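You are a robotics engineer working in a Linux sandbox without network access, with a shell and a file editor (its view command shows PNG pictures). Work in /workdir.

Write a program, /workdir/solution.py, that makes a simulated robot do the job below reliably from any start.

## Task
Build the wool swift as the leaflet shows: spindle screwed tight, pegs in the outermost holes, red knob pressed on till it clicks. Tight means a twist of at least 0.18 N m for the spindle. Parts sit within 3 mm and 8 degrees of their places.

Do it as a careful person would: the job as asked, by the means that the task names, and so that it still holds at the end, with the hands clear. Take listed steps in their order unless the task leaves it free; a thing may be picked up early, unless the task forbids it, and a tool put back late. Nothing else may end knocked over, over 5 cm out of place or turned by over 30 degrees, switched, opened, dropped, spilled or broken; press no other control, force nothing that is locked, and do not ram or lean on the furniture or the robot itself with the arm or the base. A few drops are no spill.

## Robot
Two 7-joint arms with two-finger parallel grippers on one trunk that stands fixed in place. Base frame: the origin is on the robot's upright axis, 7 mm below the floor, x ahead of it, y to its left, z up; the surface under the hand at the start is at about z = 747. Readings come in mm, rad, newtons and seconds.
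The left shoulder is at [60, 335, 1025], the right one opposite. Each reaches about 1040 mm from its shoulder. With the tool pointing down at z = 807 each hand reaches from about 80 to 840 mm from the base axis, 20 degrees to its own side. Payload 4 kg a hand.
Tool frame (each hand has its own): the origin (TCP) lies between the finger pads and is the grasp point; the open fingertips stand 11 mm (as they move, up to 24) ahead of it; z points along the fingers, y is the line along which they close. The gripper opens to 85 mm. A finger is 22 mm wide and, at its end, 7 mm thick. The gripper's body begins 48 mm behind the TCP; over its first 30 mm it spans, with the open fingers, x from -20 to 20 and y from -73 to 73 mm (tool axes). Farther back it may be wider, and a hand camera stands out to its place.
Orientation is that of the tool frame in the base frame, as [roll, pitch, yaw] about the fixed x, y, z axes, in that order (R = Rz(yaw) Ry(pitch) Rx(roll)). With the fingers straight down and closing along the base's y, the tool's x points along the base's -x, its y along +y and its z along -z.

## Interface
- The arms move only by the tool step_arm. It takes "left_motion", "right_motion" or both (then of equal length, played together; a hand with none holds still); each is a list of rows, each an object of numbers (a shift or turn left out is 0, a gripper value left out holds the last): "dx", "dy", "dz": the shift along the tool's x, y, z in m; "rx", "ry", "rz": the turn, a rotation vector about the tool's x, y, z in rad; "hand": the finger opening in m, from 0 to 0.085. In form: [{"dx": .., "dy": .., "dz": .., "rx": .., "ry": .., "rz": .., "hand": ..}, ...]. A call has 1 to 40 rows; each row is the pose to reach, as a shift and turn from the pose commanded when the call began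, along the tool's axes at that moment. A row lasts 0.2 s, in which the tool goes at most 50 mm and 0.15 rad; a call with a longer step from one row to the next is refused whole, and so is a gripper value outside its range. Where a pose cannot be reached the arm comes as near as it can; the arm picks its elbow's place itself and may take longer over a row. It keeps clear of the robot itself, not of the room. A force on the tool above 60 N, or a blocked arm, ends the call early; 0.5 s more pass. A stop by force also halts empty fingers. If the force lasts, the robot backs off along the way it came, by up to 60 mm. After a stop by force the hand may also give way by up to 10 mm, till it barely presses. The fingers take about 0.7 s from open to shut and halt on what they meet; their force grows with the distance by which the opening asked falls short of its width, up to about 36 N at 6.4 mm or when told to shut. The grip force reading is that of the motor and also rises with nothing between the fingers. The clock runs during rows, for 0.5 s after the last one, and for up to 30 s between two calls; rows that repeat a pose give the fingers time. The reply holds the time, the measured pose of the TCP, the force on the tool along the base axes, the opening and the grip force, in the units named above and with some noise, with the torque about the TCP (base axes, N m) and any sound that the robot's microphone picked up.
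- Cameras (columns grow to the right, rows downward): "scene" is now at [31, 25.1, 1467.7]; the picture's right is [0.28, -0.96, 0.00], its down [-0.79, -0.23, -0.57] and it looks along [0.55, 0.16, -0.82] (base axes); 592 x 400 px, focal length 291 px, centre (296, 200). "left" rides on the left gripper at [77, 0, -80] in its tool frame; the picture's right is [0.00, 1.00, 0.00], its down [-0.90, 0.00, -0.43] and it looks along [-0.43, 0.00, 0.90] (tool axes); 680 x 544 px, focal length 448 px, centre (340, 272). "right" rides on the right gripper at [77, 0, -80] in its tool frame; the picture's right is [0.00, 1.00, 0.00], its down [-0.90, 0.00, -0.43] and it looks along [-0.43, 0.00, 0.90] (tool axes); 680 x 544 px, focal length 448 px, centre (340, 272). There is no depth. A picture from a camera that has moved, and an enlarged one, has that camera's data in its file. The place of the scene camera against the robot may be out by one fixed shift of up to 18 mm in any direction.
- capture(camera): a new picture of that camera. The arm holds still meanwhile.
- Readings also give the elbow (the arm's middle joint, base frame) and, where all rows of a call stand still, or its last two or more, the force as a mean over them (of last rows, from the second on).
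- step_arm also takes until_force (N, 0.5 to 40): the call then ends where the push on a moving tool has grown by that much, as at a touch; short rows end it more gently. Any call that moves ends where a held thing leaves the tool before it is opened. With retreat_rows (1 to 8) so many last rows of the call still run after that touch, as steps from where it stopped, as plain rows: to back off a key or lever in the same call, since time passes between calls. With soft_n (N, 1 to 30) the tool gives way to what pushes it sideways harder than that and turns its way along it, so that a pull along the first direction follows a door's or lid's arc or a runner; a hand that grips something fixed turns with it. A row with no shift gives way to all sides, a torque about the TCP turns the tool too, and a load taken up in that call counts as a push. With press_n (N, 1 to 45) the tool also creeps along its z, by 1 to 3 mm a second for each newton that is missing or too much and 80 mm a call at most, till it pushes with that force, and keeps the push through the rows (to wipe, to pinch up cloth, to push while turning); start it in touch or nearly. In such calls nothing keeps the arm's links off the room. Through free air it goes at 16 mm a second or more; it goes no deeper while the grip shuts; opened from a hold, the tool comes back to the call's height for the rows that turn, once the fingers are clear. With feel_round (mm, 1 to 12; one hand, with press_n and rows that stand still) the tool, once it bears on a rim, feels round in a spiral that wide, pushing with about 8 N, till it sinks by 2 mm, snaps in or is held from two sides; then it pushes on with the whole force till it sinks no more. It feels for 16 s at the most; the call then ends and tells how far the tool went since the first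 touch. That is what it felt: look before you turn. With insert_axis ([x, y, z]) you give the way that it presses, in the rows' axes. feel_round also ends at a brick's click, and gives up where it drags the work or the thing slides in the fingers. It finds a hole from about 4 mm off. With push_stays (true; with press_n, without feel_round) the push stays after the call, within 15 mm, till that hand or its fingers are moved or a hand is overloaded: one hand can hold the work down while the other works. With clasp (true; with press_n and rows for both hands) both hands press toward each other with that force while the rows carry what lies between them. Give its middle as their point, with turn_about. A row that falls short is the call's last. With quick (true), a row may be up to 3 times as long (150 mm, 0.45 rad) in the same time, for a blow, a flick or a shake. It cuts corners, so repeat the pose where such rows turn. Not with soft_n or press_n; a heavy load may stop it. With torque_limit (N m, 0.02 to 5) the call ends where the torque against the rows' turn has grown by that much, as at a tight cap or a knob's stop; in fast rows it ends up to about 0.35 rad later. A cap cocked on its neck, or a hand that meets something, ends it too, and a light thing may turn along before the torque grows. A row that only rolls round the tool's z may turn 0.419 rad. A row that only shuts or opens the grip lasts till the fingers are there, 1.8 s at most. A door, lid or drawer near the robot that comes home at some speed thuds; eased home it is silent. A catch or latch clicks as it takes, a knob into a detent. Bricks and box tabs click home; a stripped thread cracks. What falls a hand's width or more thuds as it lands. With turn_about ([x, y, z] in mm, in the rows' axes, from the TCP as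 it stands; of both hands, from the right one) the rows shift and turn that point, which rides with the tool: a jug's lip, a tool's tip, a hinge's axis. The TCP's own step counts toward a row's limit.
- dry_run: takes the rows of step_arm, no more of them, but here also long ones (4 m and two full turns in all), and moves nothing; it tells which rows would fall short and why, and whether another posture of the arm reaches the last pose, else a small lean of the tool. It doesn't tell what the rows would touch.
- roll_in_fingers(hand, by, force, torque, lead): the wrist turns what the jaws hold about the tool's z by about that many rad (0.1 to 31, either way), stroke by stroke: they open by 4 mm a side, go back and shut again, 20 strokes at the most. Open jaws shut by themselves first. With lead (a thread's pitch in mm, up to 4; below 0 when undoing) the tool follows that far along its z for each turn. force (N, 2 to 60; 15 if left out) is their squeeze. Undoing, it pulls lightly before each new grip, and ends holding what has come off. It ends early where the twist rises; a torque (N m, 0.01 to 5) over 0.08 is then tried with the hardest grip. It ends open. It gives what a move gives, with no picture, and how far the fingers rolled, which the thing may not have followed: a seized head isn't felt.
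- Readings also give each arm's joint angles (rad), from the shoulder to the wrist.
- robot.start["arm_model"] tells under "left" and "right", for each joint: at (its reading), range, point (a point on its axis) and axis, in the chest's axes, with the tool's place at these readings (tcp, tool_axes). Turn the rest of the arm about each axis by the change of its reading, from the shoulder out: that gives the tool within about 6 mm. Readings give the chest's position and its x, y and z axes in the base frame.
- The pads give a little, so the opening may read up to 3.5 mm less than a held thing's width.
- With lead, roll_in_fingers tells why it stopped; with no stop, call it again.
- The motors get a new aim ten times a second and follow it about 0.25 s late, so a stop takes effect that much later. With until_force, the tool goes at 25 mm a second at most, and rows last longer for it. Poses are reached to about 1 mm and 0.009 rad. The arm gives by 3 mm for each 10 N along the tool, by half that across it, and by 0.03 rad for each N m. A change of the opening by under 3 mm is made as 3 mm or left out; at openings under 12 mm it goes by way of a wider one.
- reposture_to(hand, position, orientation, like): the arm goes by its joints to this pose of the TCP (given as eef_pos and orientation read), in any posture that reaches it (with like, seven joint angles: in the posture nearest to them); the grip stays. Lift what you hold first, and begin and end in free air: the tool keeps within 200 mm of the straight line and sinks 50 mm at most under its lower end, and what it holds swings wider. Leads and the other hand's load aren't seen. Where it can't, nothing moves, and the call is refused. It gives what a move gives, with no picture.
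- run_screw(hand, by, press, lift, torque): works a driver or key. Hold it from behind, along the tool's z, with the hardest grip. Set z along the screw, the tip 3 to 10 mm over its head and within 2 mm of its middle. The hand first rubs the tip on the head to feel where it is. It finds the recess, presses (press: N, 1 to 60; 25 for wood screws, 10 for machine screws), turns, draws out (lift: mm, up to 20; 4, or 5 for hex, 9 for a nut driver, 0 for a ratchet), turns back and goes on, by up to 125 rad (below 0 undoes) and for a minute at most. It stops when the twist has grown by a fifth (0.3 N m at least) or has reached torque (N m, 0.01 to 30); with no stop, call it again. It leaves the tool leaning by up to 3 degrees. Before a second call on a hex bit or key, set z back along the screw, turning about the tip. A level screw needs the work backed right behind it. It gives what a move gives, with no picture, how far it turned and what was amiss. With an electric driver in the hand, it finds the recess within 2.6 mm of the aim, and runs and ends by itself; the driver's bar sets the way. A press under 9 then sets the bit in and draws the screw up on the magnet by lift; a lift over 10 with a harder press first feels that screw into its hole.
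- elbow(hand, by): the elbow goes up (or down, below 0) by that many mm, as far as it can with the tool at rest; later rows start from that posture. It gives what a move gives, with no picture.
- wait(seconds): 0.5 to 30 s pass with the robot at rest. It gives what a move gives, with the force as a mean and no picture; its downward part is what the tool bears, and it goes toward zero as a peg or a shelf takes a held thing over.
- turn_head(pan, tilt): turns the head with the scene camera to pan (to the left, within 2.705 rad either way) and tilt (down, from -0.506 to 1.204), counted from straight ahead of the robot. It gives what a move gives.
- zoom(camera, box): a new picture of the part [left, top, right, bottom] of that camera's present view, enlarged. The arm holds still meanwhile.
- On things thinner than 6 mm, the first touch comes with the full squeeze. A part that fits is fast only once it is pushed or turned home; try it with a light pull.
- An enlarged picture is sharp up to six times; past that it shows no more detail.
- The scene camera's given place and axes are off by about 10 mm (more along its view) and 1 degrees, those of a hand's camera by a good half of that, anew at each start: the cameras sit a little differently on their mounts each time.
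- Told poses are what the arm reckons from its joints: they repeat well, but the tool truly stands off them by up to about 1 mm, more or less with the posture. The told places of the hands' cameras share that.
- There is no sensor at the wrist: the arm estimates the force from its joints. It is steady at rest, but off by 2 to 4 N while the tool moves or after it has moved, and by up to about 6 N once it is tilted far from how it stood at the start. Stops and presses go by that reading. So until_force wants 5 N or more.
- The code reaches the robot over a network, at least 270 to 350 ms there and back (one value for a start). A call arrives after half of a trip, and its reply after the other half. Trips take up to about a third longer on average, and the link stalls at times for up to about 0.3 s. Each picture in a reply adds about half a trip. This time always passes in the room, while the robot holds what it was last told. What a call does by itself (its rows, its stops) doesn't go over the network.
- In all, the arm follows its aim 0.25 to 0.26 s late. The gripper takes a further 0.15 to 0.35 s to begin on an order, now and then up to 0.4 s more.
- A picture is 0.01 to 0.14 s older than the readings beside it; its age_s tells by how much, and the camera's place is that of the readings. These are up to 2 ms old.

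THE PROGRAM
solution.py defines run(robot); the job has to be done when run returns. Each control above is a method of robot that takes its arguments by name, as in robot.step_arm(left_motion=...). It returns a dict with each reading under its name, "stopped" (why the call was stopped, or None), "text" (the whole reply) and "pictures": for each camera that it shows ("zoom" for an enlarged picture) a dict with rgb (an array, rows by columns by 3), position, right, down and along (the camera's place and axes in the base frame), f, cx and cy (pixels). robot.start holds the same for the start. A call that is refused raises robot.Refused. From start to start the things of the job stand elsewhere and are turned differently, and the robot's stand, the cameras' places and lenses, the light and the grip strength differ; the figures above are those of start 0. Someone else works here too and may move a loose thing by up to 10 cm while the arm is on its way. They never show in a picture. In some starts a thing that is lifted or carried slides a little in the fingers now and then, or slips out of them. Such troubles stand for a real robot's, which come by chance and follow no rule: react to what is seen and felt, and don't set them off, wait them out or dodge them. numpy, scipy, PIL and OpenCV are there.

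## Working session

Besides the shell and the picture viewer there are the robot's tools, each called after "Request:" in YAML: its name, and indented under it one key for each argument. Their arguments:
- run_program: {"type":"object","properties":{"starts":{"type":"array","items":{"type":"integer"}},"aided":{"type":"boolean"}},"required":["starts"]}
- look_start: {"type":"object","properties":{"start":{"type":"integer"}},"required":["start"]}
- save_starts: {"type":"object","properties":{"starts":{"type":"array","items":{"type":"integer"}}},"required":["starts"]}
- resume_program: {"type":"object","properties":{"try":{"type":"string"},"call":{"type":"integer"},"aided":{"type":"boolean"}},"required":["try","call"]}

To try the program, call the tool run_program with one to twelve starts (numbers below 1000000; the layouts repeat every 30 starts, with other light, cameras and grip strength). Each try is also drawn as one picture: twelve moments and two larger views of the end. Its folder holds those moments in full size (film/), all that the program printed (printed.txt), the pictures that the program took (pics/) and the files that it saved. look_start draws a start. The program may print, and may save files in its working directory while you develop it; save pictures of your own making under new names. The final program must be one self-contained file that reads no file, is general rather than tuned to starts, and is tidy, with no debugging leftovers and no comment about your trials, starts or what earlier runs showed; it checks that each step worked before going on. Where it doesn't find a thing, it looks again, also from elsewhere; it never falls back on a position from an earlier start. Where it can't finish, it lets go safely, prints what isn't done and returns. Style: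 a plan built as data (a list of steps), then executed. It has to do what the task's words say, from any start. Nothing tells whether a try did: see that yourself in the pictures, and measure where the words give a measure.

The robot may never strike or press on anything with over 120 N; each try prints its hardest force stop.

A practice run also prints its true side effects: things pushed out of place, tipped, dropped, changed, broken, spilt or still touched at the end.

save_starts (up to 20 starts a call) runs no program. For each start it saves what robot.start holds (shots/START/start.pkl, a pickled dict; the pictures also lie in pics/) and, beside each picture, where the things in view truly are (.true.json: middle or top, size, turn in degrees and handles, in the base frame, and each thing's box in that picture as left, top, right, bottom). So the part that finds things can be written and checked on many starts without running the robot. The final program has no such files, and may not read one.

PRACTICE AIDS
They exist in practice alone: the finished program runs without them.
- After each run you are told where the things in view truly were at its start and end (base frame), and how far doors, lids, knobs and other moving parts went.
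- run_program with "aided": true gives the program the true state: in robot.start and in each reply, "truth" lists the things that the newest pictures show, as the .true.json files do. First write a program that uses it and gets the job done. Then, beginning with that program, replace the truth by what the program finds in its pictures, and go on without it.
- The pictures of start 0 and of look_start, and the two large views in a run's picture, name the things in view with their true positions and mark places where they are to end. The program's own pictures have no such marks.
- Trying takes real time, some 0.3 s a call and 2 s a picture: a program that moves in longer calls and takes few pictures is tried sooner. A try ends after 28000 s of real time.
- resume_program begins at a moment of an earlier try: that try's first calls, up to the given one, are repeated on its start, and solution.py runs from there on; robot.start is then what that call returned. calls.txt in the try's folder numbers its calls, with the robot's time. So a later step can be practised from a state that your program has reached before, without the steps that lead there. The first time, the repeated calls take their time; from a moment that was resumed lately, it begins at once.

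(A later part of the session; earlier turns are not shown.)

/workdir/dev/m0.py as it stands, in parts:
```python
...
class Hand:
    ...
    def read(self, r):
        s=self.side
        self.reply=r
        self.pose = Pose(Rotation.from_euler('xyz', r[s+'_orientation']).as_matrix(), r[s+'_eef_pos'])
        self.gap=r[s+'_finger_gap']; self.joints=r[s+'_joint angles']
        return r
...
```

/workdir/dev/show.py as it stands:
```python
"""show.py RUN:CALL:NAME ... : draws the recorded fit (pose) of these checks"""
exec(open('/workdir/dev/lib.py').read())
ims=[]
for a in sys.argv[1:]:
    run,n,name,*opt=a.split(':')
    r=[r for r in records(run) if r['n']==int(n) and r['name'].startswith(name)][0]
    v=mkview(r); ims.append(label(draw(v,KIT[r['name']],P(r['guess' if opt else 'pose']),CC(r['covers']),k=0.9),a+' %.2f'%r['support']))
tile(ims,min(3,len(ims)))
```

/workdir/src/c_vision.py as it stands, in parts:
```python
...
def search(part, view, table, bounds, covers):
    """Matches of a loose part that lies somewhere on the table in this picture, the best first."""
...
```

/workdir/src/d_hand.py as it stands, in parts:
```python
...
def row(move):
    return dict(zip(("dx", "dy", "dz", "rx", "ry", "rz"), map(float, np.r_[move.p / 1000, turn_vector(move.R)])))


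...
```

```bash
cd /workdir && export OMP_NUM_THREADS=1 OPENBLAS_NUM_THREADS=1; cat > tmp/pegs.py <<'E'
import re,glob,sys
for f in sorted(glob.glob('/workdir/runs/%s/trace.txt'%sys.argv[1])):
    t=open(f).read(); out=[]
    for m in re.finditer(r'insert peg \d(.*?)inserted .*?\] h.*?\[(.*?)\](.*?)STEP',t,re.S):
        s=re.search(r'F \[.*?, .*?, (.*?)\] g ([\d.]+) \{.until_force.: 9\}(.*)',m[1]); row=re.search(r'row (\d+)',s[3])
        me=re.findall(r'MEASURE peg \d \[ *\S+ +(\S+?) *\]',m[3])
        out.append('g%s %s z%s m%s'%(s[2],'stop'+row[1] if row else 'F'+s[1],m[2].split()[1],','.join(me)))
    if out: print(f.split('/')[3][:3],f.split('/')[3][9:],' | '.join('%-24s'%o for o in out))
E
python tmp/pegs.py '0[34][1346]*'; python dev/show.py "044_start60:394:peg 1:g" "043_start60:403:peg 1:g" "044_start72:549:peg 4:g"
```

```text
034 13 g13.7 F7.0 z-2.5 m0.     | g14.8 F7.9 z-2.2 m0.9    | g13.7 F6.1 z-1.3 m0.8    | g14.8 F8.3 z-0.9 m1.    
034 3 g13.6 F6.9 z-2.7 m1.     | g13.6 F7.5 z-1.4 m0.4    | g13.6 F3.7 z-2.8 m1.     | g13.9 F5.7 z-2.8 m3.,1.3
034 9 g15.2 F4.6 z-2.2 m0.6    | g15.5 F4.4 z-2.1 m0.2    | g13.5 F7.2 z-1.1 m0.9    | g13.5 F6.8 z-0.3 m0.4   
036 52 g13.6 F4.2 z-2.8 m1.1    | g13.6 F4.8 z-1.9 m2.3,0.8 | g13.6 F7.5 z-2. m1.1     | g14.0 F5.8 z-2.3 m2.3,0.5
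036 54 g15.6 F4.7 z-2.6 m0.7    | g15.6 F5.2 z-2.8 m0.8    | g15.6 F5.0 z-2.4 m0.9    | g16.4 F3.7 z-3.7 m0.7   
036 55 g13.6 F8.1 z-2.4 m0.8    | g13.6 stop16 z-3. m0.1   | g13.6 F7.8 z-2. m0.7     | g14.0 F8.2 z-2.4 m0.7   
036 57 g15.6 stop11 z-4.3 m-1.1 | g15.2 stop11 z-2.1 m0.1  | g15.6 F7.5 z-3.3 m0.1    | g15.2 F8.3 z-2.5 m0.7   
041 30 g15.6 F5.3 z-2.8 m-0.    | g13.6 F7.5 z-1.3 m0.5    | g13.6 F6.9 z-2.2 m0.5    | g16.1 F4.7 z-2.4 m0.4   
041 32 g13.7 F6.7 z-0.9 m0.4    | g13.7 F4.0 z-2.4 m0.2    | g15.2 F5.7 z-2. m0.2     | g14.1 F5.5 z-1.4 m0.4   
041 33 g13.7 F5.5 z-1.6 m0.4    | g13.7 F5.1 z-1.4 m1.1    | g13.7 F5.1 z-1.8 m0.2    | g14.4 F5.6 z-1.5 m0.9   
041 35 g13.5 F5.5 z-1.6 m0.3    | g15.1 stop16 z2.5 m-0.   | g15.6 F4.1 z-2.4 m-0.2   | g16.1 F5.5 z-2.3 m-0.2  
041 36 g13.6 F6.2 z-1.7 m0.5    | g15.6 F5.2 z-2.6 m0.3    | g15.1 F6.0 z-1.6 m0.5    | g13.9 F5.0 z-2.2 m0.3   
041 38 g13.7 F4.4 z-1.8 m0.5    | g15.5 F4.3 z-2.3 m-0.2   | g15.5 F5.4 z-2.2 m0.5    | g15.5 F4.4 z-2.4 m0.3   
041 39 g14.3 F6.2 z-2.3 m0.8    | g14.8 F8.6 z-1.9 m0.     | g13.5 F6.3 z-1.4 m1.1    | g14.3 F8.0 z-0.8 m0.9   
041 43 g13.7 F4.9 z-2.4 m0.8    | g13.7 F6.6 z-2.1 m0.6    | g13.7 F5.5 z-2.3 m0.9    | g15.1 F3.4 z-3. m0.3    
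041 46 g13.6 F4.6 z-2.1 m1.     | g13.6 F4.1 z-2.3 m1.     | g13.6 F5.9 z-1.3 m0.8    | g16.0 F3.9 z-2.3 m1.    
041 49 g15.1 F4.3 z-2.3 m0.4    | g15.7 F4.2 z-2.3 m0.3    | g15.7 F5.5 z-2. m0.7     | g14.8 F5.0 z-1.4 m0.9   
043 60 g13.6 F7.7 z-2.5 m0.8    | g14.7 F5.7 z-1.7 m0.8    | g13.6 F4.2 z-2.6 m0.1   
043 61 g13.7 F5.8 z-2.9 m1.3    | g13.7 F6.6 z-2.5 m1.     | g13.7 F6.4 z-1.9 m0.8    | g14.1 F7.5 z-2.2 m2.7,0.8
043 62 g13.6 F7.0 z-1.5 m0.8    | g13.6 F5.7 z-1.8 m0.7    | g13.6 F7.9 z-1.7 m1.     | g14.0 F8.4 z-1.7 m1.    
043 63 g13.7 F6.3 z-1.7 m0.7    | g14.8 F2.7 z-2.7 m0.5    | g13.7 F7.1 z-1.8 m0.4    | g15.8 F3.9 z-2.3 m0.8   
043 64 g13.7 F5.9 z-1.8 m1.     | g13.7 F6.9 z-1.8 m1.     | g13.7 F7.9 z-0.8 m0.9    | g14.1 stop17 z-2.5 m1.1 
043 65 g13.6 F4.8 z-1.5 m0.7    | g13.6 F5.6 z-1. m2.1,1.1 | g13.6 F4.3 z-1.5 m1.     | g13.9 F4.1 z-1.5 m1.1   
043 66 g13.6 F5.9 z-2.3 m0.4    | g14.0 F7.1 z-1.9 m0.4    | g13.6 F7.3 z-1.1 m0.7    | g13.6 F7.4 z-2. m0.9    
043 67 g13.4 F3.8 z-1.7 m0.9    | g13.4 F2.7 z-2.3 m0.6    | g14.7 F4.9 z-1.7 m0.6    | g13.4 F6.3 z-1. m1.     
043 68 g13.6 F4.4 z-1.8 m1.     | g15.6 F4.8 z-2.6 m0.6    | g13.6 F6.6 z-1.3 m0.8    | g14.8 F6.8 z-1.9 m0.7   
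043 69 g14.8 F4.4 z-2.7 m0.8    | g16.0 F3.1 z-2.5 m0.6    | g15.6 F4.9 z-2.3 m0.8    | g16.0 F5.1 z-1.9 m1.    
043 70 g15.2 F7.7 z-1.5 m-0.1   | g15.2 F8.4 z-1.5 m-0.    | g16.0 F4.5 z-2. m0.2     | g16.0 F4.6 z-2.7 m-0.4  
043 71 g15.6 F7.6 z-1.5 m0.3    | g13.6 F7.4 z-1.3 m2.1,0.8 | g13.6 F7.8 z-1. m0.9     | g13.9 F5.4 z-0.7 m1.    
044 60 g15.7 stop15 z-5.3 m1.5  | g13.6 stop12 z-3.3 m5.7,-0.6 | g15.7 stop15 z-5.3 m1.2  | g14.4 stop16 z-3.3 m-0.3
044 72 g13.5 stop17 z1. m-0.    | g13.5 stop10 z-3.3 m-0.3 | g13.5 stop13 z-3. m0.9   | g15.8 stop16 z-4.3 m-0.5
044 73 g13.6 stop14 z4.3 m1.    | g15.7 stop10 z-3.6 m0.1  | g15.7 stop14 z-4.6 m-0.9 | g16.1 stop12 z-4.7 m-0.5
044 74 g14.7 F6.2 z-0.2 m0.9    | g13.4 stop12 z-2.1 m1.   | g15.7 stop13 z-3. m-0.2 
```

View /workdir/tmp/m.png

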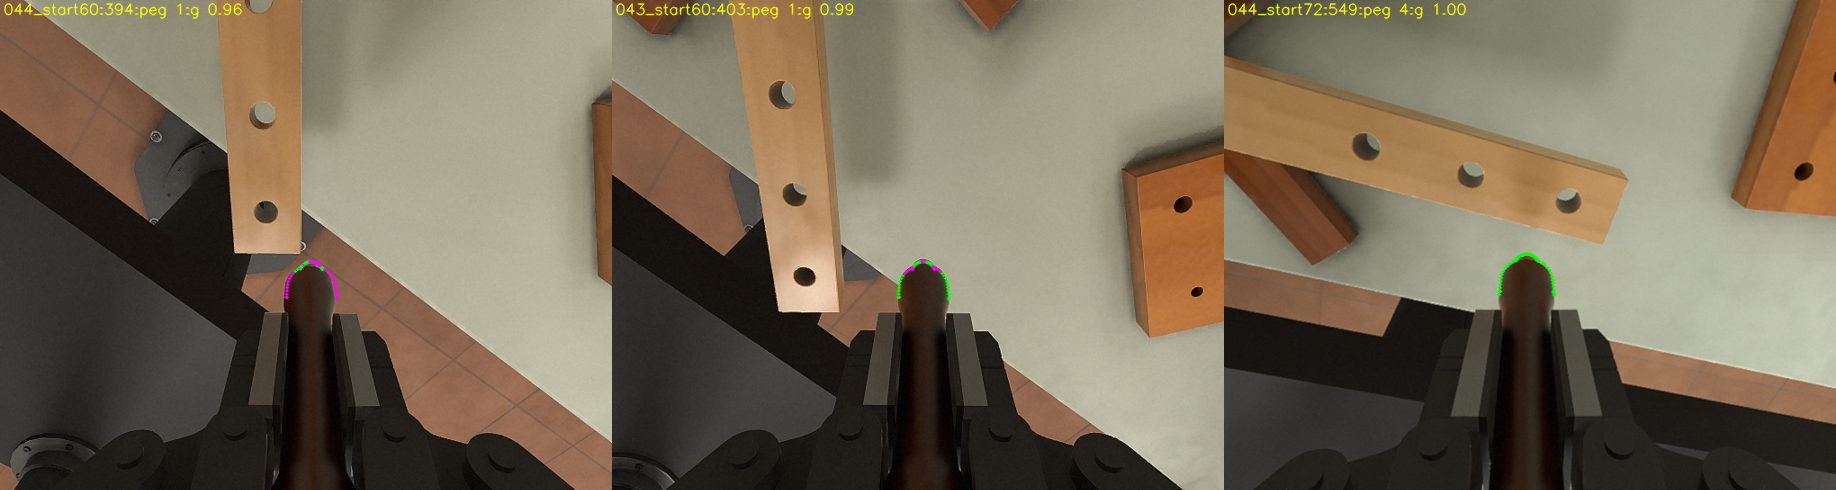

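```bash
cd /workdir && wc -l src/* && cat src/g_build.py
```

```text
  152 src/a_geometry.py
  115 src/b_parts.py
  330 src/c_vision.py
  221 src/d_hand.py
  271 src/e_bench.py
  274 src/f_handling.py
  436 src/g_build.py
 1799 total


# ---------------------------------------------------------------- building

CROSS = np.array([r * towards(heading) for heading in (0, 180, 90, 270) for r in (0, 35, 70, 100, 130)])
SWEEP = 280.0           # the radius kept free for the turning arms
THREAD = 4.5            # how far the spindle screws down
PITCH = 1.0
TIGHT = 0.3             # N m


@dataclass
class Joint:
    """How a part sits on its carrier: how high, at which headings, and how far it goes down from the first touch."""
    carriers: list
    height: float
    headings: tuple
    depth: float
    force: float = 7.0
    offsets: tuple = (0.0,)


JOINTS = {
    "foot": Joint(["base"], 0, (90, 270), 18),
    "spindle": Joint(["base"], 9.5, ANY_HEADING, 8.5, force=6),
    "washer": Joint(["base"], 58, ANY_HEADING, 36),
    "lower arm": Joint(["base"], 67, ANY_HEADING, 27),
    "upper arm": Joint(["lower arm"], 0, (90, 270), 19),
    "knob": Joint(["lower arm"], 18.5, ANY_HEADING, 8.5),
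    **dict.fromkeys(PEGS, Joint(["lower arm", "upper arm"], 2, ANY_HEADING, 14, 9, (OUTER_HOLE, -OUTER_HOLE))),
}
MATES = {"base": "foot", "lower arm": "upper arm"}


class Builder(Handler):
    """The steps of the leaflet."""

    def __init__(self, robot):
        super().__init__(robot)
        self.base, self.lower_arm = self.parts["base"], self.parts["lower arm"]
        self.fitted_pegs = []

    def foot_holds(self, foot, points):
        """The ways to hold the end of a foot, leaning away from the other hand: (cost, hand, grip, opening)."""
        for hand, outward, lean in itertools.product(self.hands, (0, 180), (-30, -40, -50, 52)):
            grip = pointing_down(112 * towards(outward) + 13 * UP, outward + 180 * (lean > 0), lean)
            grip = grip.advanced(5 - fingertip(30))
            crowding = hand.crowding(foot @ grip, pointing_down(foot.p + 100 * UP, foot.heading + outward + 180))
            if hand.sign * towards(foot.heading + outward)[1] > 0.2 and crowding < 0.95:
                effort, gap = self.access(hand, foot @ grip, 30, points)
                yield effort + 2 * crowding ** 4, hand, grip, gap

    def arm_ends(self, stand):
        """Headings between two feet where the left hand may hold an arm, with the right one's strain at its far end."""
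        for end in stand.heading + 45 + QUARTERS:
            hole = stand.p - OUTER_HOLE * towards(end)
            if abs(wrap(end - 90)) < 62:
                yield min(self.right.strain(*(pointing_down(hole + up * UP, 0) for up in (130, 240))), 5), end

    def choose_site(self):
        """Where the base is to lie, so that the swift turns freely in easy reach, and what lies in the way."""
        loose = [self.parts[name] for name in ("foot", "lower arm", "upper arm", "spindle")]
        fixed, points = self.obstacles(self.base, *loose), self.obstacles(self.base, loose[0], loose[-1])
        sites = [level((x, y, self.table.height), heading)
                 for x in range(380, 700, 15) for y in range(-150, 300, 15) for heading in range(0, 180, 15)]
        feet = np.array([site @ CROSS for site in sites])

        def nearness(these, those, wanted=75):
            return (np.maximum(0, wanted - KDTree(those[:, :2]).query(these[..., :2])[0].min(1)) / 25) ** 3

        hindrance = np.array([nearness(feet[:, :10] if part.shape is FOOT else feet, part.skin) for part in loose])
        costs = (norm((feet[:, 0, :2] - (490, 50)) / 150) ** 2 + np.minimum(hindrance, 1.5).sum(0)
                 + nearness(feet, fixed) + 4 * nearness(feet[:, :1], fixed[fixed[:, 2] > feet[0, 0, 2] + 55], SWEEP)
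                 + ~self.table.bears(feet, 40).all(1) + np.where(self.table.bears(feet, 20).all(1), 0, np.inf))
        best, = cheapest([(costs[k] + hold[0] + min(self.arm_ends(sites[k]))[0]
                           + self.right.strain(pointing_down(sites[k].p + 170 * UP, 30)), k)
                          for k in np.argsort(costs)[:200] for heading in (0, 90)
                          for hold in self.foot_holds(sites[k].spun(heading), points)], "stand the swift")
        return sites[best], [part for part, cost in zip(loose, hindrance[:, best]) if cost > 1.5]

    def lay_base(self):
        site, in_the_way = self.choose_site()
        for part in in_the_way:
            self.lay_ready(part, [site.raised(40).spun(heading) for heading in ANY_HEADING], site @ CROSS)
        goals = [site, site.spun(180)]
        self.lay_down(self.take(self.base, goals), goals)
        if norm(self.base.pose.p - site.p) > 12:
            raise Trouble("the base did not stay where it was put")

    def check_bars(self, bars, view):
        """Looks for a bar of the swift, or for two crossed ones; each may turn by itself, but all share one hub."""
        for bar in bars:
            hub = bar.pose.p
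            if not self.check(bar, view, (4 if len(bars) == 1 else 3, 4, 1, 0, 2 if "arm" in bar.name else 0, 4)):
                return False
            if bar.carrier:
                seen = bar.pose
                self.base.put(self.base.pose.shifted(seen.p - hub))
                bar.put(seen, bar.carrier)
        return True

    def bars_at(self, seat):
        """The bar that carries a seat, and the one that crosses it there."""
        mate = self.parts.get(MATES.get(seat.carrier.name))
        return [seat.carrier, mate] if seat.shape is not PEG and mate.carrier is seat.carrier else [seat.carrier]

    def seats(self, name):
        """The places where a part belongs, each as a part that sits there."""
        joint = JOINTS[name]
        return [Part(name, KIT[name], level((offset, 0, joint.height), heading), self.parts[carrier])
                for carrier in joint.carriers for offset in joint.offsets for heading in joint.headings]

    def misfit(self, part):
        """How far a part is off the nearest of its seats, sideways and upwards, and that seat."""
        marks = [(0, 0, 0), (0, 0, 25) if part.shape.is_round else (25, 0, 0)]
        return min(((norm(off[:, :2]).mean(), off[0, 2], seat) for seat in self.seats(part.name)
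                    for off in [seat.pose.inv @ part.pose @ marks - marks]), key=first)

    def is_on(self, part):
        """Whether a part is on its seat, though perhaps not right down; if so, it moves with its carrier from now."""
        aside, proud, seat = self.misfit(part)
        if part.carrier in self.hands or aside > 4 or not -8 < proud < JOINTS[part.name].depth - 3:
            return False
        part.put(part.pose, seat.carrier)
        return True

    def mount(self, name, seats=None):
        """Takes a part to the handiest of its seats and leaves it there."""
        part, seats = self.parts[name], seats or self.seats(name)
        if not self.is_on(part):
            goals = [seat.pose for seat in seats]
            hand = self.take(part, goals)
            seat = seats[cheapest([self.best_goal(hand, part, part.place.inv, goals)], f"fit the {name}")[0]]
            self.insert(hand, seat, JOINTS[name])
            self.let_go(hand)
            part.put(seat.pose, seat.carrier)

    def lookouts(self, hand, tool, seat):
        """Poses near the tool's from which the camera looks down on the load and its seat, side by side."""
        part, points, covers = hand.load, self.obstacles(hand.load), self.covers(hand.load)
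        bars, marks = np.vstack([bar.skin for bar in self.bars_at(seat)]), [part.shape.skin, *part.shape.rims[:1]]

        def cost(pose):
            view, load = hand.view_from(pose), pose @ part.place
            return (norm((pose.p - tool.p) / (300, 300, 60)) + min(hand.strain(pose), 5) / 10 + self.whim() / 3
                    + max(0, angle_between(view.eye.p - seat.pose.p, UP) - 50) / 15
                    - 3 * view.share_shown(bars, seat.pose.p, [Cover(load, grown(part.shape.boxes, 3))])
                    - 2 * sum(view.share_shown(load @ each, load.p, covers) for each in marks))

        lean = np.arctan2(tool.x[2], -tool.z[2])
        steep = tool.nudged((0, 0, 0, 0, np.clip(lean, -0.2, 0.7) - lean, 0))
        poses = [steep.shifted(aside * towards(heading) + up * UP)
                 for aside in (25, 55, 90, 130) for heading in range(0, 360, 30) for up in (0, 30, 80)]
        best = []
        for pose in sorted((pose for pose in poses if self.is_free(hand, pose, points)), key=cost):
            if all(norm(pose.p - other.p) > 45 for other in best):
                best.append(pose)
        if not best:
            raise NoWay(f"there is no way to see the seat of the {part.name}")
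        return best[:3]

    def feel_tip(self, hand, seat):
        """Touches the load's tip on the bar beside its hole, to learn how far it has slid along its length."""
        part, bar = hand.load, seat.carrier
        tool = Pose(seat.pose.R, bar.pose @ (-22, 0, bar.shape.size[2])) @ part.place.inv
        self.fly(hand, tool.raised(22))
        if hand.lower(tool.p[2] - 15, 6, 1.5) > 3:
            part.put(part.pose.advanced(tool.p[2] - hand.pose.p[2]), hand)
        hand.move(hand.pose.raised(16), 8)

    def sag(self, seat, view):
        """How far an arm is seen to have given way at this seat."""
        arm, covers = seat.carrier, self.covers(seat.carrier)
        dipped = [arm.pose.nudged((0, 0, 0, 0, dip / seat.place.p[0], 0)) for dip in (0, 6, 12, 18)]
        match = best_match((fit(arm.shape, pose, [view], (1, 1, 1, 1, 1, 1), covers) for pose in dipped), enough=1)
        return (seat.pose.p - match.pose @ seat.place.p)[2] if match.support > FOUND else 0

    def insert(self, hand, seat, joint):
        """Lines the load up over its seat by eye, and lowers it there by feel."""
        part = hand.load

        def tool(lift):
            return (seat.pose @ part.place.inv).raised(lift)

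        def goes_down():
            with hand.partner.standing_firm():
                hand.lower(tool(-4.5).p[2], joint.force, 1.5, tries=1 if hand.partner.holds_work else 4)
            sag = max(0, self.sag(seat, hand.look()) - 2) if part.shape is PEG else 0
            return hand.pose.p[2] + sag < tool(min(joint.depth / 2, 6.5)).p[2]

        for lookout in self.lookouts(hand, tool(joint.depth + 20), seat):
            self.travel(hand, lookout)
            view = hand.look()
            if (self.check_load(hand, view) or part.shape.is_round) and self.check_bars(self.bars_at(seat), view):
                break
        else:
            raise Trouble(f"the {part.name} and its seat are not seen where they should be")
        if part.shape is SPINDLE:
            self.feel_tip(hand, seat)
        self.fly(hand, tool(joint.depth + 16))
        hand.settle(tool(joint.depth + 5))
        if goes_down():
            return
        for lift, feeling in ((0, {}), (5, {"feel_round": 5})):
            hand.move(hand.pose.raised(lift), 3)
            with hand.partner.standing_firm():
                hand.press(8, 1, **feeling)
            if goes_down():
                return
        raise Trouble(f"the {part.name} did not go down")

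    def measure(self, part):
        """How far a fitted part stands proud of its seat, by a slanting look at it and its carrier."""
        _, proud, seat = self.misfit(part)
        aslant = (seat.carrier if part.shape.is_round else part).pose.heading + 45
        view = self.view_of(part.middle, 240 if part.shape.is_round else 320, (-30, -20, -10, 0),
                            dislike=lambda eye: abs(wrap(eye.heading - aslant, 90)) / 15)
        part.put(part.pose)
        if self.check_bars(self.bars_at(seat), view):
            part.put(level(seat.pose.p + proud * UP, part.pose.heading), seat.carrier)
            slack = (0.6, 0.6, 5, 3, 3, 0) if part.shape.is_round else (0.6, 0.6, 5, 0.5, 3, 4)
            if self.check(part, view, slack, Pose(), STILL_THERE if part.shape.is_round else 0.65):
                return self.misfit(part)[1]
        part.put(part.pose)
        raise Trouble(f"the {part.name} is not seen in its place")

    def fit_part(self, name, seats=None):
        """Puts a part on, looks whether it is right down, and presses on it till it is."""
        self.mount(name, seats)
        part = self.parts[name]
        for allowed, force in ((1.5, 10), (1.8, 16), (2.2, 28), (3, None)):
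            if self.measure(part) < allowed:
                part.place = level(self.misfit(part)[2].place.p, part.place.heading)
                return
            if force:
                spot = 0 if part.shape in (PEG, FOOT) else 19
                self.push_down(part.pose @ (spot, 0, part.shape.size[2]), force)
        part.put(part.pose)
        raise Trouble(f"the {name} stands proud")

    def hold(self, hand, bar, grip, gap):
        """Takes hold of a bar that is to stay on the swift."""
        self.travel(hand, (bar.pose @ grip).raised(90))
        hand.grip(85)
        if not self.check_bars([bar], hand.look()):
            raise Trouble(f"the {bar.name} is not where it was")
        hand.grip(gap)
        self.close_on(hand, bar.pose @ grip, bar.shape.width(grip))

    def screw_in_spindle(self):
        """One hand holds a foot while the other turns the spindle till it is tight."""
        spindle = self.parts["spindle"]
        self.mount("spindle")
        points = self.obstacles()
        holder, grip, gap, foot = cheapest([(*hold, foot) for foot in (self.base, self.parts["foot"])
                                            for hold in self.foot_holds(foot.pose, points)], "hold the base")
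        self.hold(holder, foot, grip, gap)
        driver, seat = holder.partner, self.seats("spindle")[0]
        grip, = cheapest([(driver.strain(seat.pose @ grip) + cost, grip) for cost, grip in grips(SPINDLE, seat.pose)],
                         "turn the spindle")
        self.travel(driver, (seat.pose @ grip).raised(90))
        driver.grip(85)
        if not self.check_bars(self.bars_at(seat), driver.look()):
            raise Trouble("the base is not where it was")
        driver.grip(60)
        spindle.put(spindle.pose)   # counts as loose, to be looked for, unless the fingers find it there
        self.close_on(driver, (seat.pose @ grip).raised(-1), SPINDLE.pinch[1])
        rolled = 0
        for _ in range(4):
            reply = driver.call("roll_in_fingers", hand=driver.side, by=18, force=15, torque=TIGHT, lead=PITCH)
            rolled += abs(reply["fingers rolled"])
            if reply["stopped"]:
                break
        for hand in (driver, holder):
            self.let_go(hand)
        spindle.put(seat.pose.raised(-THREAD), self.base)
        is_down = rolled / (2 * np.pi) * PITCH > THREAD - 1.5 or self.measure(spindle) < 2 - THREAD
        if not (is_down and "rose to the torque" in reply["text"]):
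            raise Trouble("the spindle is not tight")
        spindle.put(seat.pose.raised(-THREAD), self.base)

    def fit_lower_arm(self):
        """It goes on pointing so that the upper arm can still be lifted off the table."""
        seats = self.seats("lower arm")
        waiting = KDTree(self.parts["upper arm"].skin[:, :2])
        room = [min(120, waiting.query(seat.skin[:, :2])[0].min()) for seat in seats]
        self.fit_part("lower arm", [seat for seat, gap in zip(seats, room) if gap > max(room) - 10])

    def knob_is_fast(self):
        """Whether it has been heard to click, and not to pop off again since."""
        return ["pop", *(sound for sound in self.sounds if sound in ("click", "snap", "pop"))][-1] != "pop"

    def click_on_knob(self):
        knob = self.parts["knob"]
        if not self.is_on(knob):
            self.sounds.clear()
            self.mount("knob")
        for force in (35, 45):
            if not self.knob_is_fast():
                self.measure(knob)
                self.push_down(knob.pose @ (0, 0, 22), force)
        if not self.knob_is_fast():
            raise Trouble("the knob did not click")

    def turn_arms(self, holes, empty):
        """The left hand takes the arm opposite an empty hole, brings it to its own side, midway between two feet,
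        and keeps hold of it. Gives that hole."""
        hand, arms = self.left, self.lower_arm

        def options():
            points = self.obstacles(above=arms.pose.p[2])
            ends = self.arm_ends(self.base.pose)
            for hole, (strain, end), radius, flip in itertools.product(holes, ends, (135, 85), (0, 180)):
                grip = pointing_down((-radius * np.sign(hole.place.p[0]), 0, fingertip(30) - 2), flip)
                angle, arm = wrap(end - bearing(arms.pose.p - hole.pose.p)), hole.carrier.pose
                if hole in empty or abs(angle) > 45:
                    effort, gap = self.access(hand, arm @ grip, 30, points)
                    effort += hand.strain(*(arm.spun(a) @ grip for a in spaced(0, angle))) + 3 * strain + 200 / radius
                    yield effort + abs(angle) / 60 + 100 * (hole not in empty), hole, grip, gap, end

        for _ in range(3):
            hole, grip, gap, end = cheapest(options(), "hold an arm")
            self.hold(hand, hole.carrier, grip, gap)
            hub, angle = level(arms.pose.p), wrap(end - bearing(arms.pose.p - hole.pose.p))
            turns = [hub.spun(a) @ hub.inv for a in np.linspace(0, angle, int(abs(angle) / 4) + 2)]
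            hand.follow([each @ hand.pose for each in turns + turns[-1:]])
            arms.put(turns[-1] @ arms.pose, self.base)
            if hole in empty:
                return hole
            self.let_go(hand)
        raise Trouble("no empty hole could be brought round")

    def fit_peg(self):
        """The right hand pushes the handiest peg in while the left holds the other end of that arm."""
        waiting = [self.parts[name] for name in PEGS if name not in self.fitted_pegs]
        peg = min(waiting, key=lambda peg: (peg.carrier in (None, self.parts["block"]), peg.pose.tilt > 30))
        seats = self.seats(peg.name)
        holes = seats[::len(ANY_HEADING)]
        if not self.is_on(peg):
            taken = np.array([self.parts[name].pose.p for name in PEGS if name != peg.name])
            empty = [hole for hole in holes if norm(taken - hole.pose.p).min() > 20]
        else:
            empty = [hole for hole in holes if norm(peg.pose.p - hole.pose.p) < 20]
        hole = self.turn_arms(holes, empty)
        seats = [seat for seat in seats if norm(seat.pose.p - hole.pose.p) < 1]
        try:
            self.fit_part(peg.name, seats)
        except NoWay:
            self.let_go(self.left)
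            self.lay_ready(peg, [seat.pose for seat in seats])
            raise
        self.let_go(self.left)
        self.fitted_pegs.append(peg.name)

    def free_hands(self, keep_load=False):
        """Lets go of what is only held or has slipped away, and lays down what is carried unless it is to be kept."""
        for hand in self.hands:
            hand.call("wait", seconds=0.5)
            if hand.load and hand.gap > 3 and hand.pose.p[2] < self.table.height + 200:
                with suppress(Stuck):
                    hand.move(hand.pose.raised(45), 10)
        for hand in self.hands:
            if hand.is_shut and not (hand.load and hand.gap > 3):
                self.let_go(hand)
        for hand in self.hands:
            if hand.load and not keep_load:
                self.lay_down(hand, self.resting_places(hand.load))

    def stand_clear(self):
        self.free_hands()
        for hand in self.hands:
            self.park(hand)

    def give_up(self):
        """Stands clear as best it can; a load that cannot be laid aside is lowered where it is."""
        with suppress(Trouble):
            return self.stand_clear()
        for hand in self.hands:
            with suppress(Trouble):
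                if hand.load:
                    hand.lower(hand.pose.p[2] + self.table.height - hand.load.skin[:, 2].min(), 8, 3)
            with suppress(Trouble):
                if hand.is_shut:
                    self.let_go(hand)
                self.park(hand)

    def take_stock(self):
        """After trouble: frees the hands and finds everything anew, first what was lost in mid-air."""
        with suppress(NoWay):
            self.free_hands(keep_load=self.setbacks % 2)
        loose = [part for part in self.others() if not part.carrier]
        for part in sorted(loose, key=lambda part: -part.skin[:, 2].min()):
            self.find(part)
        for part in loose:
            if part.name in JOINTS:
                self.is_on(part)
        self.check_block()


PLAN = [
    ("find the parts", Builder.survey),
    ("lay the base where there is room", Builder.lay_base),
    ("cross the foot over the base", Builder.fit_part, "foot"),
    ("screw the spindle in tight", Builder.screw_in_spindle),
    ("put the washer on", Builder.fit_part, "washer"),
    ("put the lower arm on", Builder.fit_lower_arm),
    ("cross the upper arm over it", Builder.fit_part, "upper arm"),
    ("press the knob on till it clicks", Builder.click_on_knob),
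    *[(f"push {name} into an outermost hole", Builder.fit_peg) for name in PEGS],
    ("press the knob on again if it has popped off", Builder.click_on_knob),
    ("stand clear", Builder.stand_clear),
]
ATTEMPTS = 8


def carry_out(builder, title, step, *arguments):
    for attempt in range(ATTEMPTS):
        builder.setbacks = attempt
        try:
            if attempt and step is not Builder.survey:
                builder.take_stock()
            step(builder, *arguments)
            return True
        except Trouble as trouble:
            print(f"{title}: {trouble}")
    return False


def run(robot):
    builder = Builder(robot)
    for number, entry in enumerate(PLAN):
        if not carry_out(builder, *entry):
            print("Not done:", "; ".join(title for title, *_ in PLAN[number:]))
            builder.give_up()
            return
    print("The swift is built.")
```

```bash
cd /workdir && cat src/f_handling.py
```

```text
# ---------------------------------------------------------------- picking and placing

def grips(shape, pose):
    """The ways to take hold of a part that lies so: (cost, the tool's pose in the part's frame)."""
    if shape.is_round:
        rest, (height, width, bite) = Pose(), shape.pinch
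    else:
        rest = max(map(shape.resting, QUARTERS), key=lambda rest: (pose @ rest.inv).z[2])
        _, width, height = np.ptp(rest @ shape.corners, axis=0) / (1, 1, 2)
        bite = min(height - 2, 7)
    floor, tip = (pose @ shape.corners)[:, 2].min(), fingertip(width)
    if not shape.is_round:
        ways = [((back - 35) / 40 + lean / 30, back, heading, lean)
                for back in (35, 55, 75) for heading in (0, 180) for lean in (0, 20, 35)]
    elif pose.tilt < 30:
        ways = [(abs(lean) / 10, 0, heading, lean) for heading in ANY_HEADING for lean in (0, 25, -20)]
    else:
        ways = [(abs(lean - 45) / 30, 0, bearing(pose.R[2]) + heading, side * lean) for heading in (0, 180)
                for side in (1, -1) for lean in (36, 45, 54, 70, 90, 110, 135)]
        ways += [(3, 0, heading, side * 135) for heading in ANY_HEADING for side in (1, -1) if pose.tilt > 150]
    for cost, back, heading, lean in ways:
        grip = rest.inv @ pointing_down(height * UP - back * towards(heading), heading, lean).advanced(bite - tip)
        tool = pose @ grip
        if tool.z[2] < -0.55 and abs(tool.y[2]) < (0.2 if lean else 1 if shape.is_round else 0.3):
            sunk = floor + 1.5 + 4.3 - (tool @ [(6.7, 0, tip - 4.3), (-6.7, 0, tip - 4.3)])[:, 2].min()
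            yield cost + 2 * max(0, -tool.x[2] - 0.3), grip.advanced(max(0, sunk) / tool.z[2])


class Handler(Bench):
    """Takes parts up and puts them down."""

    def access(self, hand, tool, width, points):
        """What it costs to come straight down to this pose round something so wide, and the opening to use."""
        strain = hand.strain(tool, tool.raised(60)) + self.whim()
        if strain == np.inf or not self.is_aloft(tool, width):
            return np.inf, None
        options = []
        for play in (22, 14, 8):
            room = min(hand.clearance(tool.raised(lift), width + play, points) for lift in (0, 25, 60))
            options.append((strain + 8 / play + (12 / room if room > 2.5 else np.inf), width + play))
        return min(options)

    def points_about(self, part, pose):
        """The obstacles that stand higher than the part's underside at this pose."""
        return self.obstacles(part, above=(pose @ part.shape.corners)[:, 2].min() + 4)

    def best_goal(self, hand, part, grip, goals):
        """The cost and the number of the goal that suits this grip best."""
        strains = [hand.strain(goal @ grip) for goal in goals]
        best = np.inf, 0
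        for k in np.argsort(strains):
            if strains[k] + 0.8 >= best[0]:
                break
            points = self.points_about(part, goals[k])
            best = min(best, (self.access(hand, goals[k] @ grip, part.shape.width(grip), points)[0], k))
        return best

    def transfers(self, part, pose, goals):
        """The ways to take a part from this pose to one of the goals: (cost, hand, grip, opening)."""
        points = self.points_about(part, pose)
        picks = []
        for (cost, grip), hand in itertools.product(grips(part.shape, pose), self.idle_hands(part)):
            effort, gap = self.access(hand, pose @ grip, part.shape.width(grip), points)
            picks.append((cost + effort, hand, grip, gap))
        best = np.inf
        for cost, hand, grip, gap in sorted(picks, key=first):
            if cost + 1 >= best:
                break
            cost += self.best_goal(hand, part, grip, goals)[0]
            best = min(best, cost)
            yield cost, hand, grip, gap

    def close_on(self, hand, tool, width):
        """Comes straight down to the pose and shuts the fingers on something so wide."""
        hand.settle(tool.raised(hand.pose.p[2] - tool.p[2]), 0.6)
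        if hand.lower(tool.p[2], 8, 4) > 3:
            raise Trouble(f"the {hand.side} fingers met something on their way down")
        hand.settle(tool, 0.5)
        hand.grasp(width)

    def pick(self, part, goals):
        """Takes a part up so that it can be put at one of the goals; gives the hand."""
        hand, grip, gap = cheapest(self.transfers(part, part.pose, goals), f"take the {part.name}")
        self.travel(hand, (part.pose @ grip).raised(70))
        hand.grip(85 if part.shape is not PEG else gap)
        if not self.check(part, hand.look()):
            raise Trouble(f"the {part.name} is not where it was")
        tool = part.pose @ grip
        effort, gap = self.access(hand, tool, part.shape.width(grip), self.points_about(part, part.pose))
        if effort == np.inf:
            raise Trouble(f"the {part.name} cannot be taken as planned")
        hand.grip(gap)
        self.close_on(hand, tool, part.shape.width(grip))
        hand.load, part.place, part.carrier = part, grip.inv, hand
        hand.move(hand.pose.shifted(30 * (part.pose.z if part.pose.tilt < 30 else UP)), 8)
        return hand

    def check_load(self, hand, view):
        """Whether it is seen how the load sits in the fingers, in which it may have slid or swung."""
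        part = hand.load
        if hand.gap < part.held_width - 8:
            raise Trouble(f"the {part.name} has left the fingers")
        grip, along = part.place.inv, UP if part.shape.is_round else towards(0)
        across, count = unit(np.cross(along, grip.y)), 2 if part.shape.is_round else 14
        pinch = Pose(np.column_stack([along, np.cross(across, along), across]), grip @ (0, 0, 12))
        slides = sorted(6 * np.arange(-count, count + 1), key=abs)
        moves = [Pose(p=side * across) @ pinch.nudged((0, 0, 0, 0, swung, 0)) @ pinch.inv @ Pose(p=slide * along)
                 for side, swung in ((0, 0), (5, 0), (-5, 0), (0, 0.15), (0, -0.15)) for slide in slides]
        before = part.pose
        is_seen = self.check(part, view, (3, 0.9, 2.4, 1, 3, 0.5), pinch, moves=moves, margin=0.3)
        slid = (before.inv @ part.pose).p[2]
        if part.shape is PEG and abs(slid) > 3:
            # Seen nearly end on, a slide along its length looks much like one across, and is far likelier.
            match = fit(PEG, before.advanced(slid), [view], (6, 0.4, 0.4, 0.4, 0.4, 0.2), self.covers(part), pinch)
            part.put(match.pose if match.support > 0.65 else part.pose, hand)
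        return is_seen

    def let_go(self, hand, play=14):
        """Opens the fingers a little and lifts them off."""
        if hand.load:
            hand.load.put(hand.load.pose)
            hand.load = None
        hand.grip(min(85, hand.gap + play))
        hand.move(hand.pose.raised(np.clip(self.table.height + 225 - hand.pose.p[2], 0, 75)), 15)

    def lay_down(self, hand, goals):
        """Puts the load on the table at the handiest of the goals."""
        part = hand.load
        goal = goals[cheapest([self.best_goal(hand, part, part.place.inv, goals)], f"put the {part.name} down")[0]]
        self.travel(hand, (goal @ part.place.inv).raised(35))
        self.check_load(hand, hand.look())
        tool = goal @ part.place.inv
        hand.settle(tool.raised(25), 1)
        if hand.lower(tool.p[2] - 0.5, 8, 2) > 10:
            raise Trouble(f"something lies under the {part.name}")
        self.let_go(hand)
        part.put(goal)
        if not self.check(part, hand.look(), needed=0.8):
            self.find(part)

    def resting_places(self, part, *keep_off):
        """Poses on the table, in easy reach, with the most room about them: a few for each heading."""
        rolls = part.shape.rests[:2] if part.shape.is_round else [90 * round(bearing(part.pose.R[2, :0:-1]) / 90)]
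        anything, places = KDTree(np.vstack([self.obstacles(part), *keep_off])[:, :2]), []
        grid = np.array([(x, y, self.table.height) for x in range(400, 700, 30) for y in range(-360, 481, 30)])
        grid = grid[self.table.bears(grid, 90)]
        for rest, heading in itertools.product(map(part.shape.resting, rolls), range(0, 360, 45)):
            points = grid[:, None] + level((0, 0, 0), heading) @ rest @ part.shape.skin[::5]
            room = anything.query(points[..., :2])[0].min(1) * self.table.bears(points).all(1)
            for _ in range(4):
                spot = grid[np.argmax(room)]
                places += [level(spot, heading) @ rest] * int(room.max() > 20)
                room[norm(grid - spot) < 100] = 0
        return places

    def lay_ready(self, part, goals, *keep_off):
        """Lays a part down in a free place, turned so that it is easily taken to one of the goals."""
        stops = self.resting_places(part, *keep_off)
        costs = [min((way[0] for way in self.transfers(part, stop, goals)), default=np.inf) for stop in stops]
        for extra in (1, 3, np.inf):
            handy = [stop for stop, cost in zip(stops, costs) if cost <= min(costs) + extra]
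            with suppress(NoWay):
                hand = part.carrier if part.carrier in self.hands else self.pick(part, handy)
                return self.lay_down(hand, handy)
        if not any(hand.is_shut for hand in self.hands):
            self.push_free(part) if part.shape.is_round else self.drag_free(part)
        raise NoWay(f"the {part.name} could not be taken where it lay")

    def shoves(self, part, points):
        """The ways in which a part can slide to a roomier spot: (cost, direction, length)."""
        solid, flat = KDTree(points), KDTree(points[:, :2])
        lengths = (40, 80, 120) if part.shape.is_round else (25, 50, 80, 120, 180, 240)
        for way, length in itertools.product(towards(part.pose.heading + np.arange(0, 360, 30)), lengths):
            gaps = [solid.query(part.skin + gone * way)[0].min() for gone in spaced(0, length)]
            goal = part.middle + length * way
            before, after = flat.query([part.middle[:2], goal[:2]])[0]
            if min(gaps) > min(gaps[0] - 2, 5) and after > before + 10 and self.table.bears(goal, 60):
                yield 400 / min(after, 70) + length / 60, way, length

    def push_free(self, part):
        """Shoves a part, with the shut fingertips, out of a spot where the fingers cannot get round it."""
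        points, floor = self.points_about(part, part.pose), part.skin[:, 2].min()
        everything = np.vstack([points, part.skin])
        stances = [pointing_down((0, 0, 0), side, lean).spun(spin).R
                   for side in range(0, 360, 30) for lean in (15, 35, 55) for spin in QUARTERS]

        def is_clear(a, b, near):
            return all(self.left.clearance(pose, 0, near) > 2 for pose in [a, *blend(a, b, 15)])

        def options():
            for cost, way, length in sorted(self.shoves(part, points), key=first)[:10]:
                line = part.middle - np.outer(range(0, 300, 3), way)
                gaps = box_distance(part.pose.inv @ line, part.shape.boxes)
                for R, back, aside in itertools.product(stances, (16, 30), (0, 5, -5)):
                    tip = np.r_[line[gaps > back][0, :2], floor + 2 + 8 * abs(R[2, :2]).sum()]
                    start = Pose(R, tip + aside * np.cross(way, UP)).advanced(-fingertip(0))
                    above, end = start.advanced(-80), start.shifted((length + 8) * way)
                    if self.is_aloft(start, 0) and is_clear(start, above, everything) and is_clear(start, end, points):
                        for hand in self.hands:
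                            effort = hand.strain(above, start, end) + abs(aside) / 5 + back / 30 + self.whim()
                            yield cost + effort, hand, above, start, end

        hand, above, start, end = cheapest(options(), f"get at the {part.name}")
        hand.grip(20)
        self.travel(hand, above.advanced(-30))
        hand.grip(0)
        hand.follow(blend(hand.pose, start, 4) + blend(start, end, 3), until_force=10)
        hand.move(hand.pose.advanced(-110), 10)
        hand.grip(20)
        part.put(part.pose.shifted(end.p - start.p))

    def drag_free(self, bar):
        """Draws a bar away from its neighbours, with the shut fingertips pressed on top of it."""
        way, length = cheapest(self.shoves(bar, self.points_about(bar, bar.pose)), f"get at the {bar.name}")
        near = bar.skin[abs(bar.shape.skin[:, 0] - np.copysign(26, bar.pose.x @ way)) < 6]
        self.push_down(near[near[:, 2] > near[:, 2].max() - 3].mean(0), 7, length * way)
        bar.put(bar.pose.shifted(length * way + 5 * UP))

    def hand_over(self, bar):
        """Rights a bar that has fallen over, by passing it from one hand to the other."""
        roll = 45 * round(bar.pose.tilt / 90)
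        offers = [level((470, y, self.table.height + up), heading) @ bar.shape.resting(side * roll) for side in (1, -1)
                  for y in (-40, 80) for up in (90, 140, 200) for heading in (0, 30, 150, 180, 210, 330)]
        giver = bar.carrier if bar.carrier in self.hands else self.pick(bar, offers)
        taker, points, held = giver.partner, self.obstacles(bar), bar.place.inv

        def options():
            for offer, (cost, grip) in itertools.product(offers, grips(bar.shape, Pose())):
                given, taken = offer @ held, offer @ grip
                if abs(grip.p[0] - held.p[0]) > 85 and taker.crowding(taken, given) < 0.92:
                    cost += giver.strain(given) + taker.strain(taken, taken.advanced(-70)) + offer.p[2] / 100
                    if cost < np.inf and self.is_free(giver, given, points) and self.is_free(taker, taken, points):
                        yield cost, given, grip

        given, grip = cheapest(options(), f"turn the {bar.name} over")
        self.travel(giver, given)
        self.check_load(giver, giver.look())
        taker.grip(60)
        self.fly(taker, (bar.pose @ grip).advanced(-70))
        taker.move(bar.pose @ grip, 6)
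        taker.grasp(bar.shape.width(grip))
        giver.load, taker.load, bar.place, bar.carrier = None, bar, grip.inv, taker
        giver.grip(60)
        giver.move(giver.pose.advanced(-80), 15)

    def take(self, part, goals):
        """Gets a part into a hand, ready for one of the goals; one that lies awkwardly is first laid down anew."""
        with suppress(NoWay):
            if not part.shape.is_round and part.pose.tilt > 45:
                self.hand_over(part)
            if part.carrier not in self.hands:
                return self.pick(part, goals)
            if self.best_goal(part.carrier, part, part.place.inv, goals)[0] < np.inf:
                return part.carrier
        self.lay_ready(part, goals)
        return self.pick(part, goals)

    def push_down(self, point, force, drag=0.0):
        """Presses on a point with the shut fingertips, and drags it along so far."""
        points = self.obstacles(above=point[2] + 4)
        tools = [pointing_down(point + fingertip(0) * UP, heading) for heading in ANY_HEADING]
        hand, tool = cheapest([(max(hand.strain(pose.raised(40)) + 12 / max(hand.clearance(pose, 0, points), 0.1)
                                    for pose in (tool, tool.shifted(drag))), hand, tool)
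                               for hand in self.idle_hands() for tool in tools], "press there")
        self.travel(hand, tool.raised(25))
        hand.grip(0)
        hand.settle(tool.raised(10), 0.6)
        with hand.partner.standing_firm():
            hand.lower(tool.p[2] - 1, 6, 1.5, tries=1)
        hand.press(force, 3, drag)
        hand.move(hand.pose.raised(45), 8)
        hand.grip(85)
```

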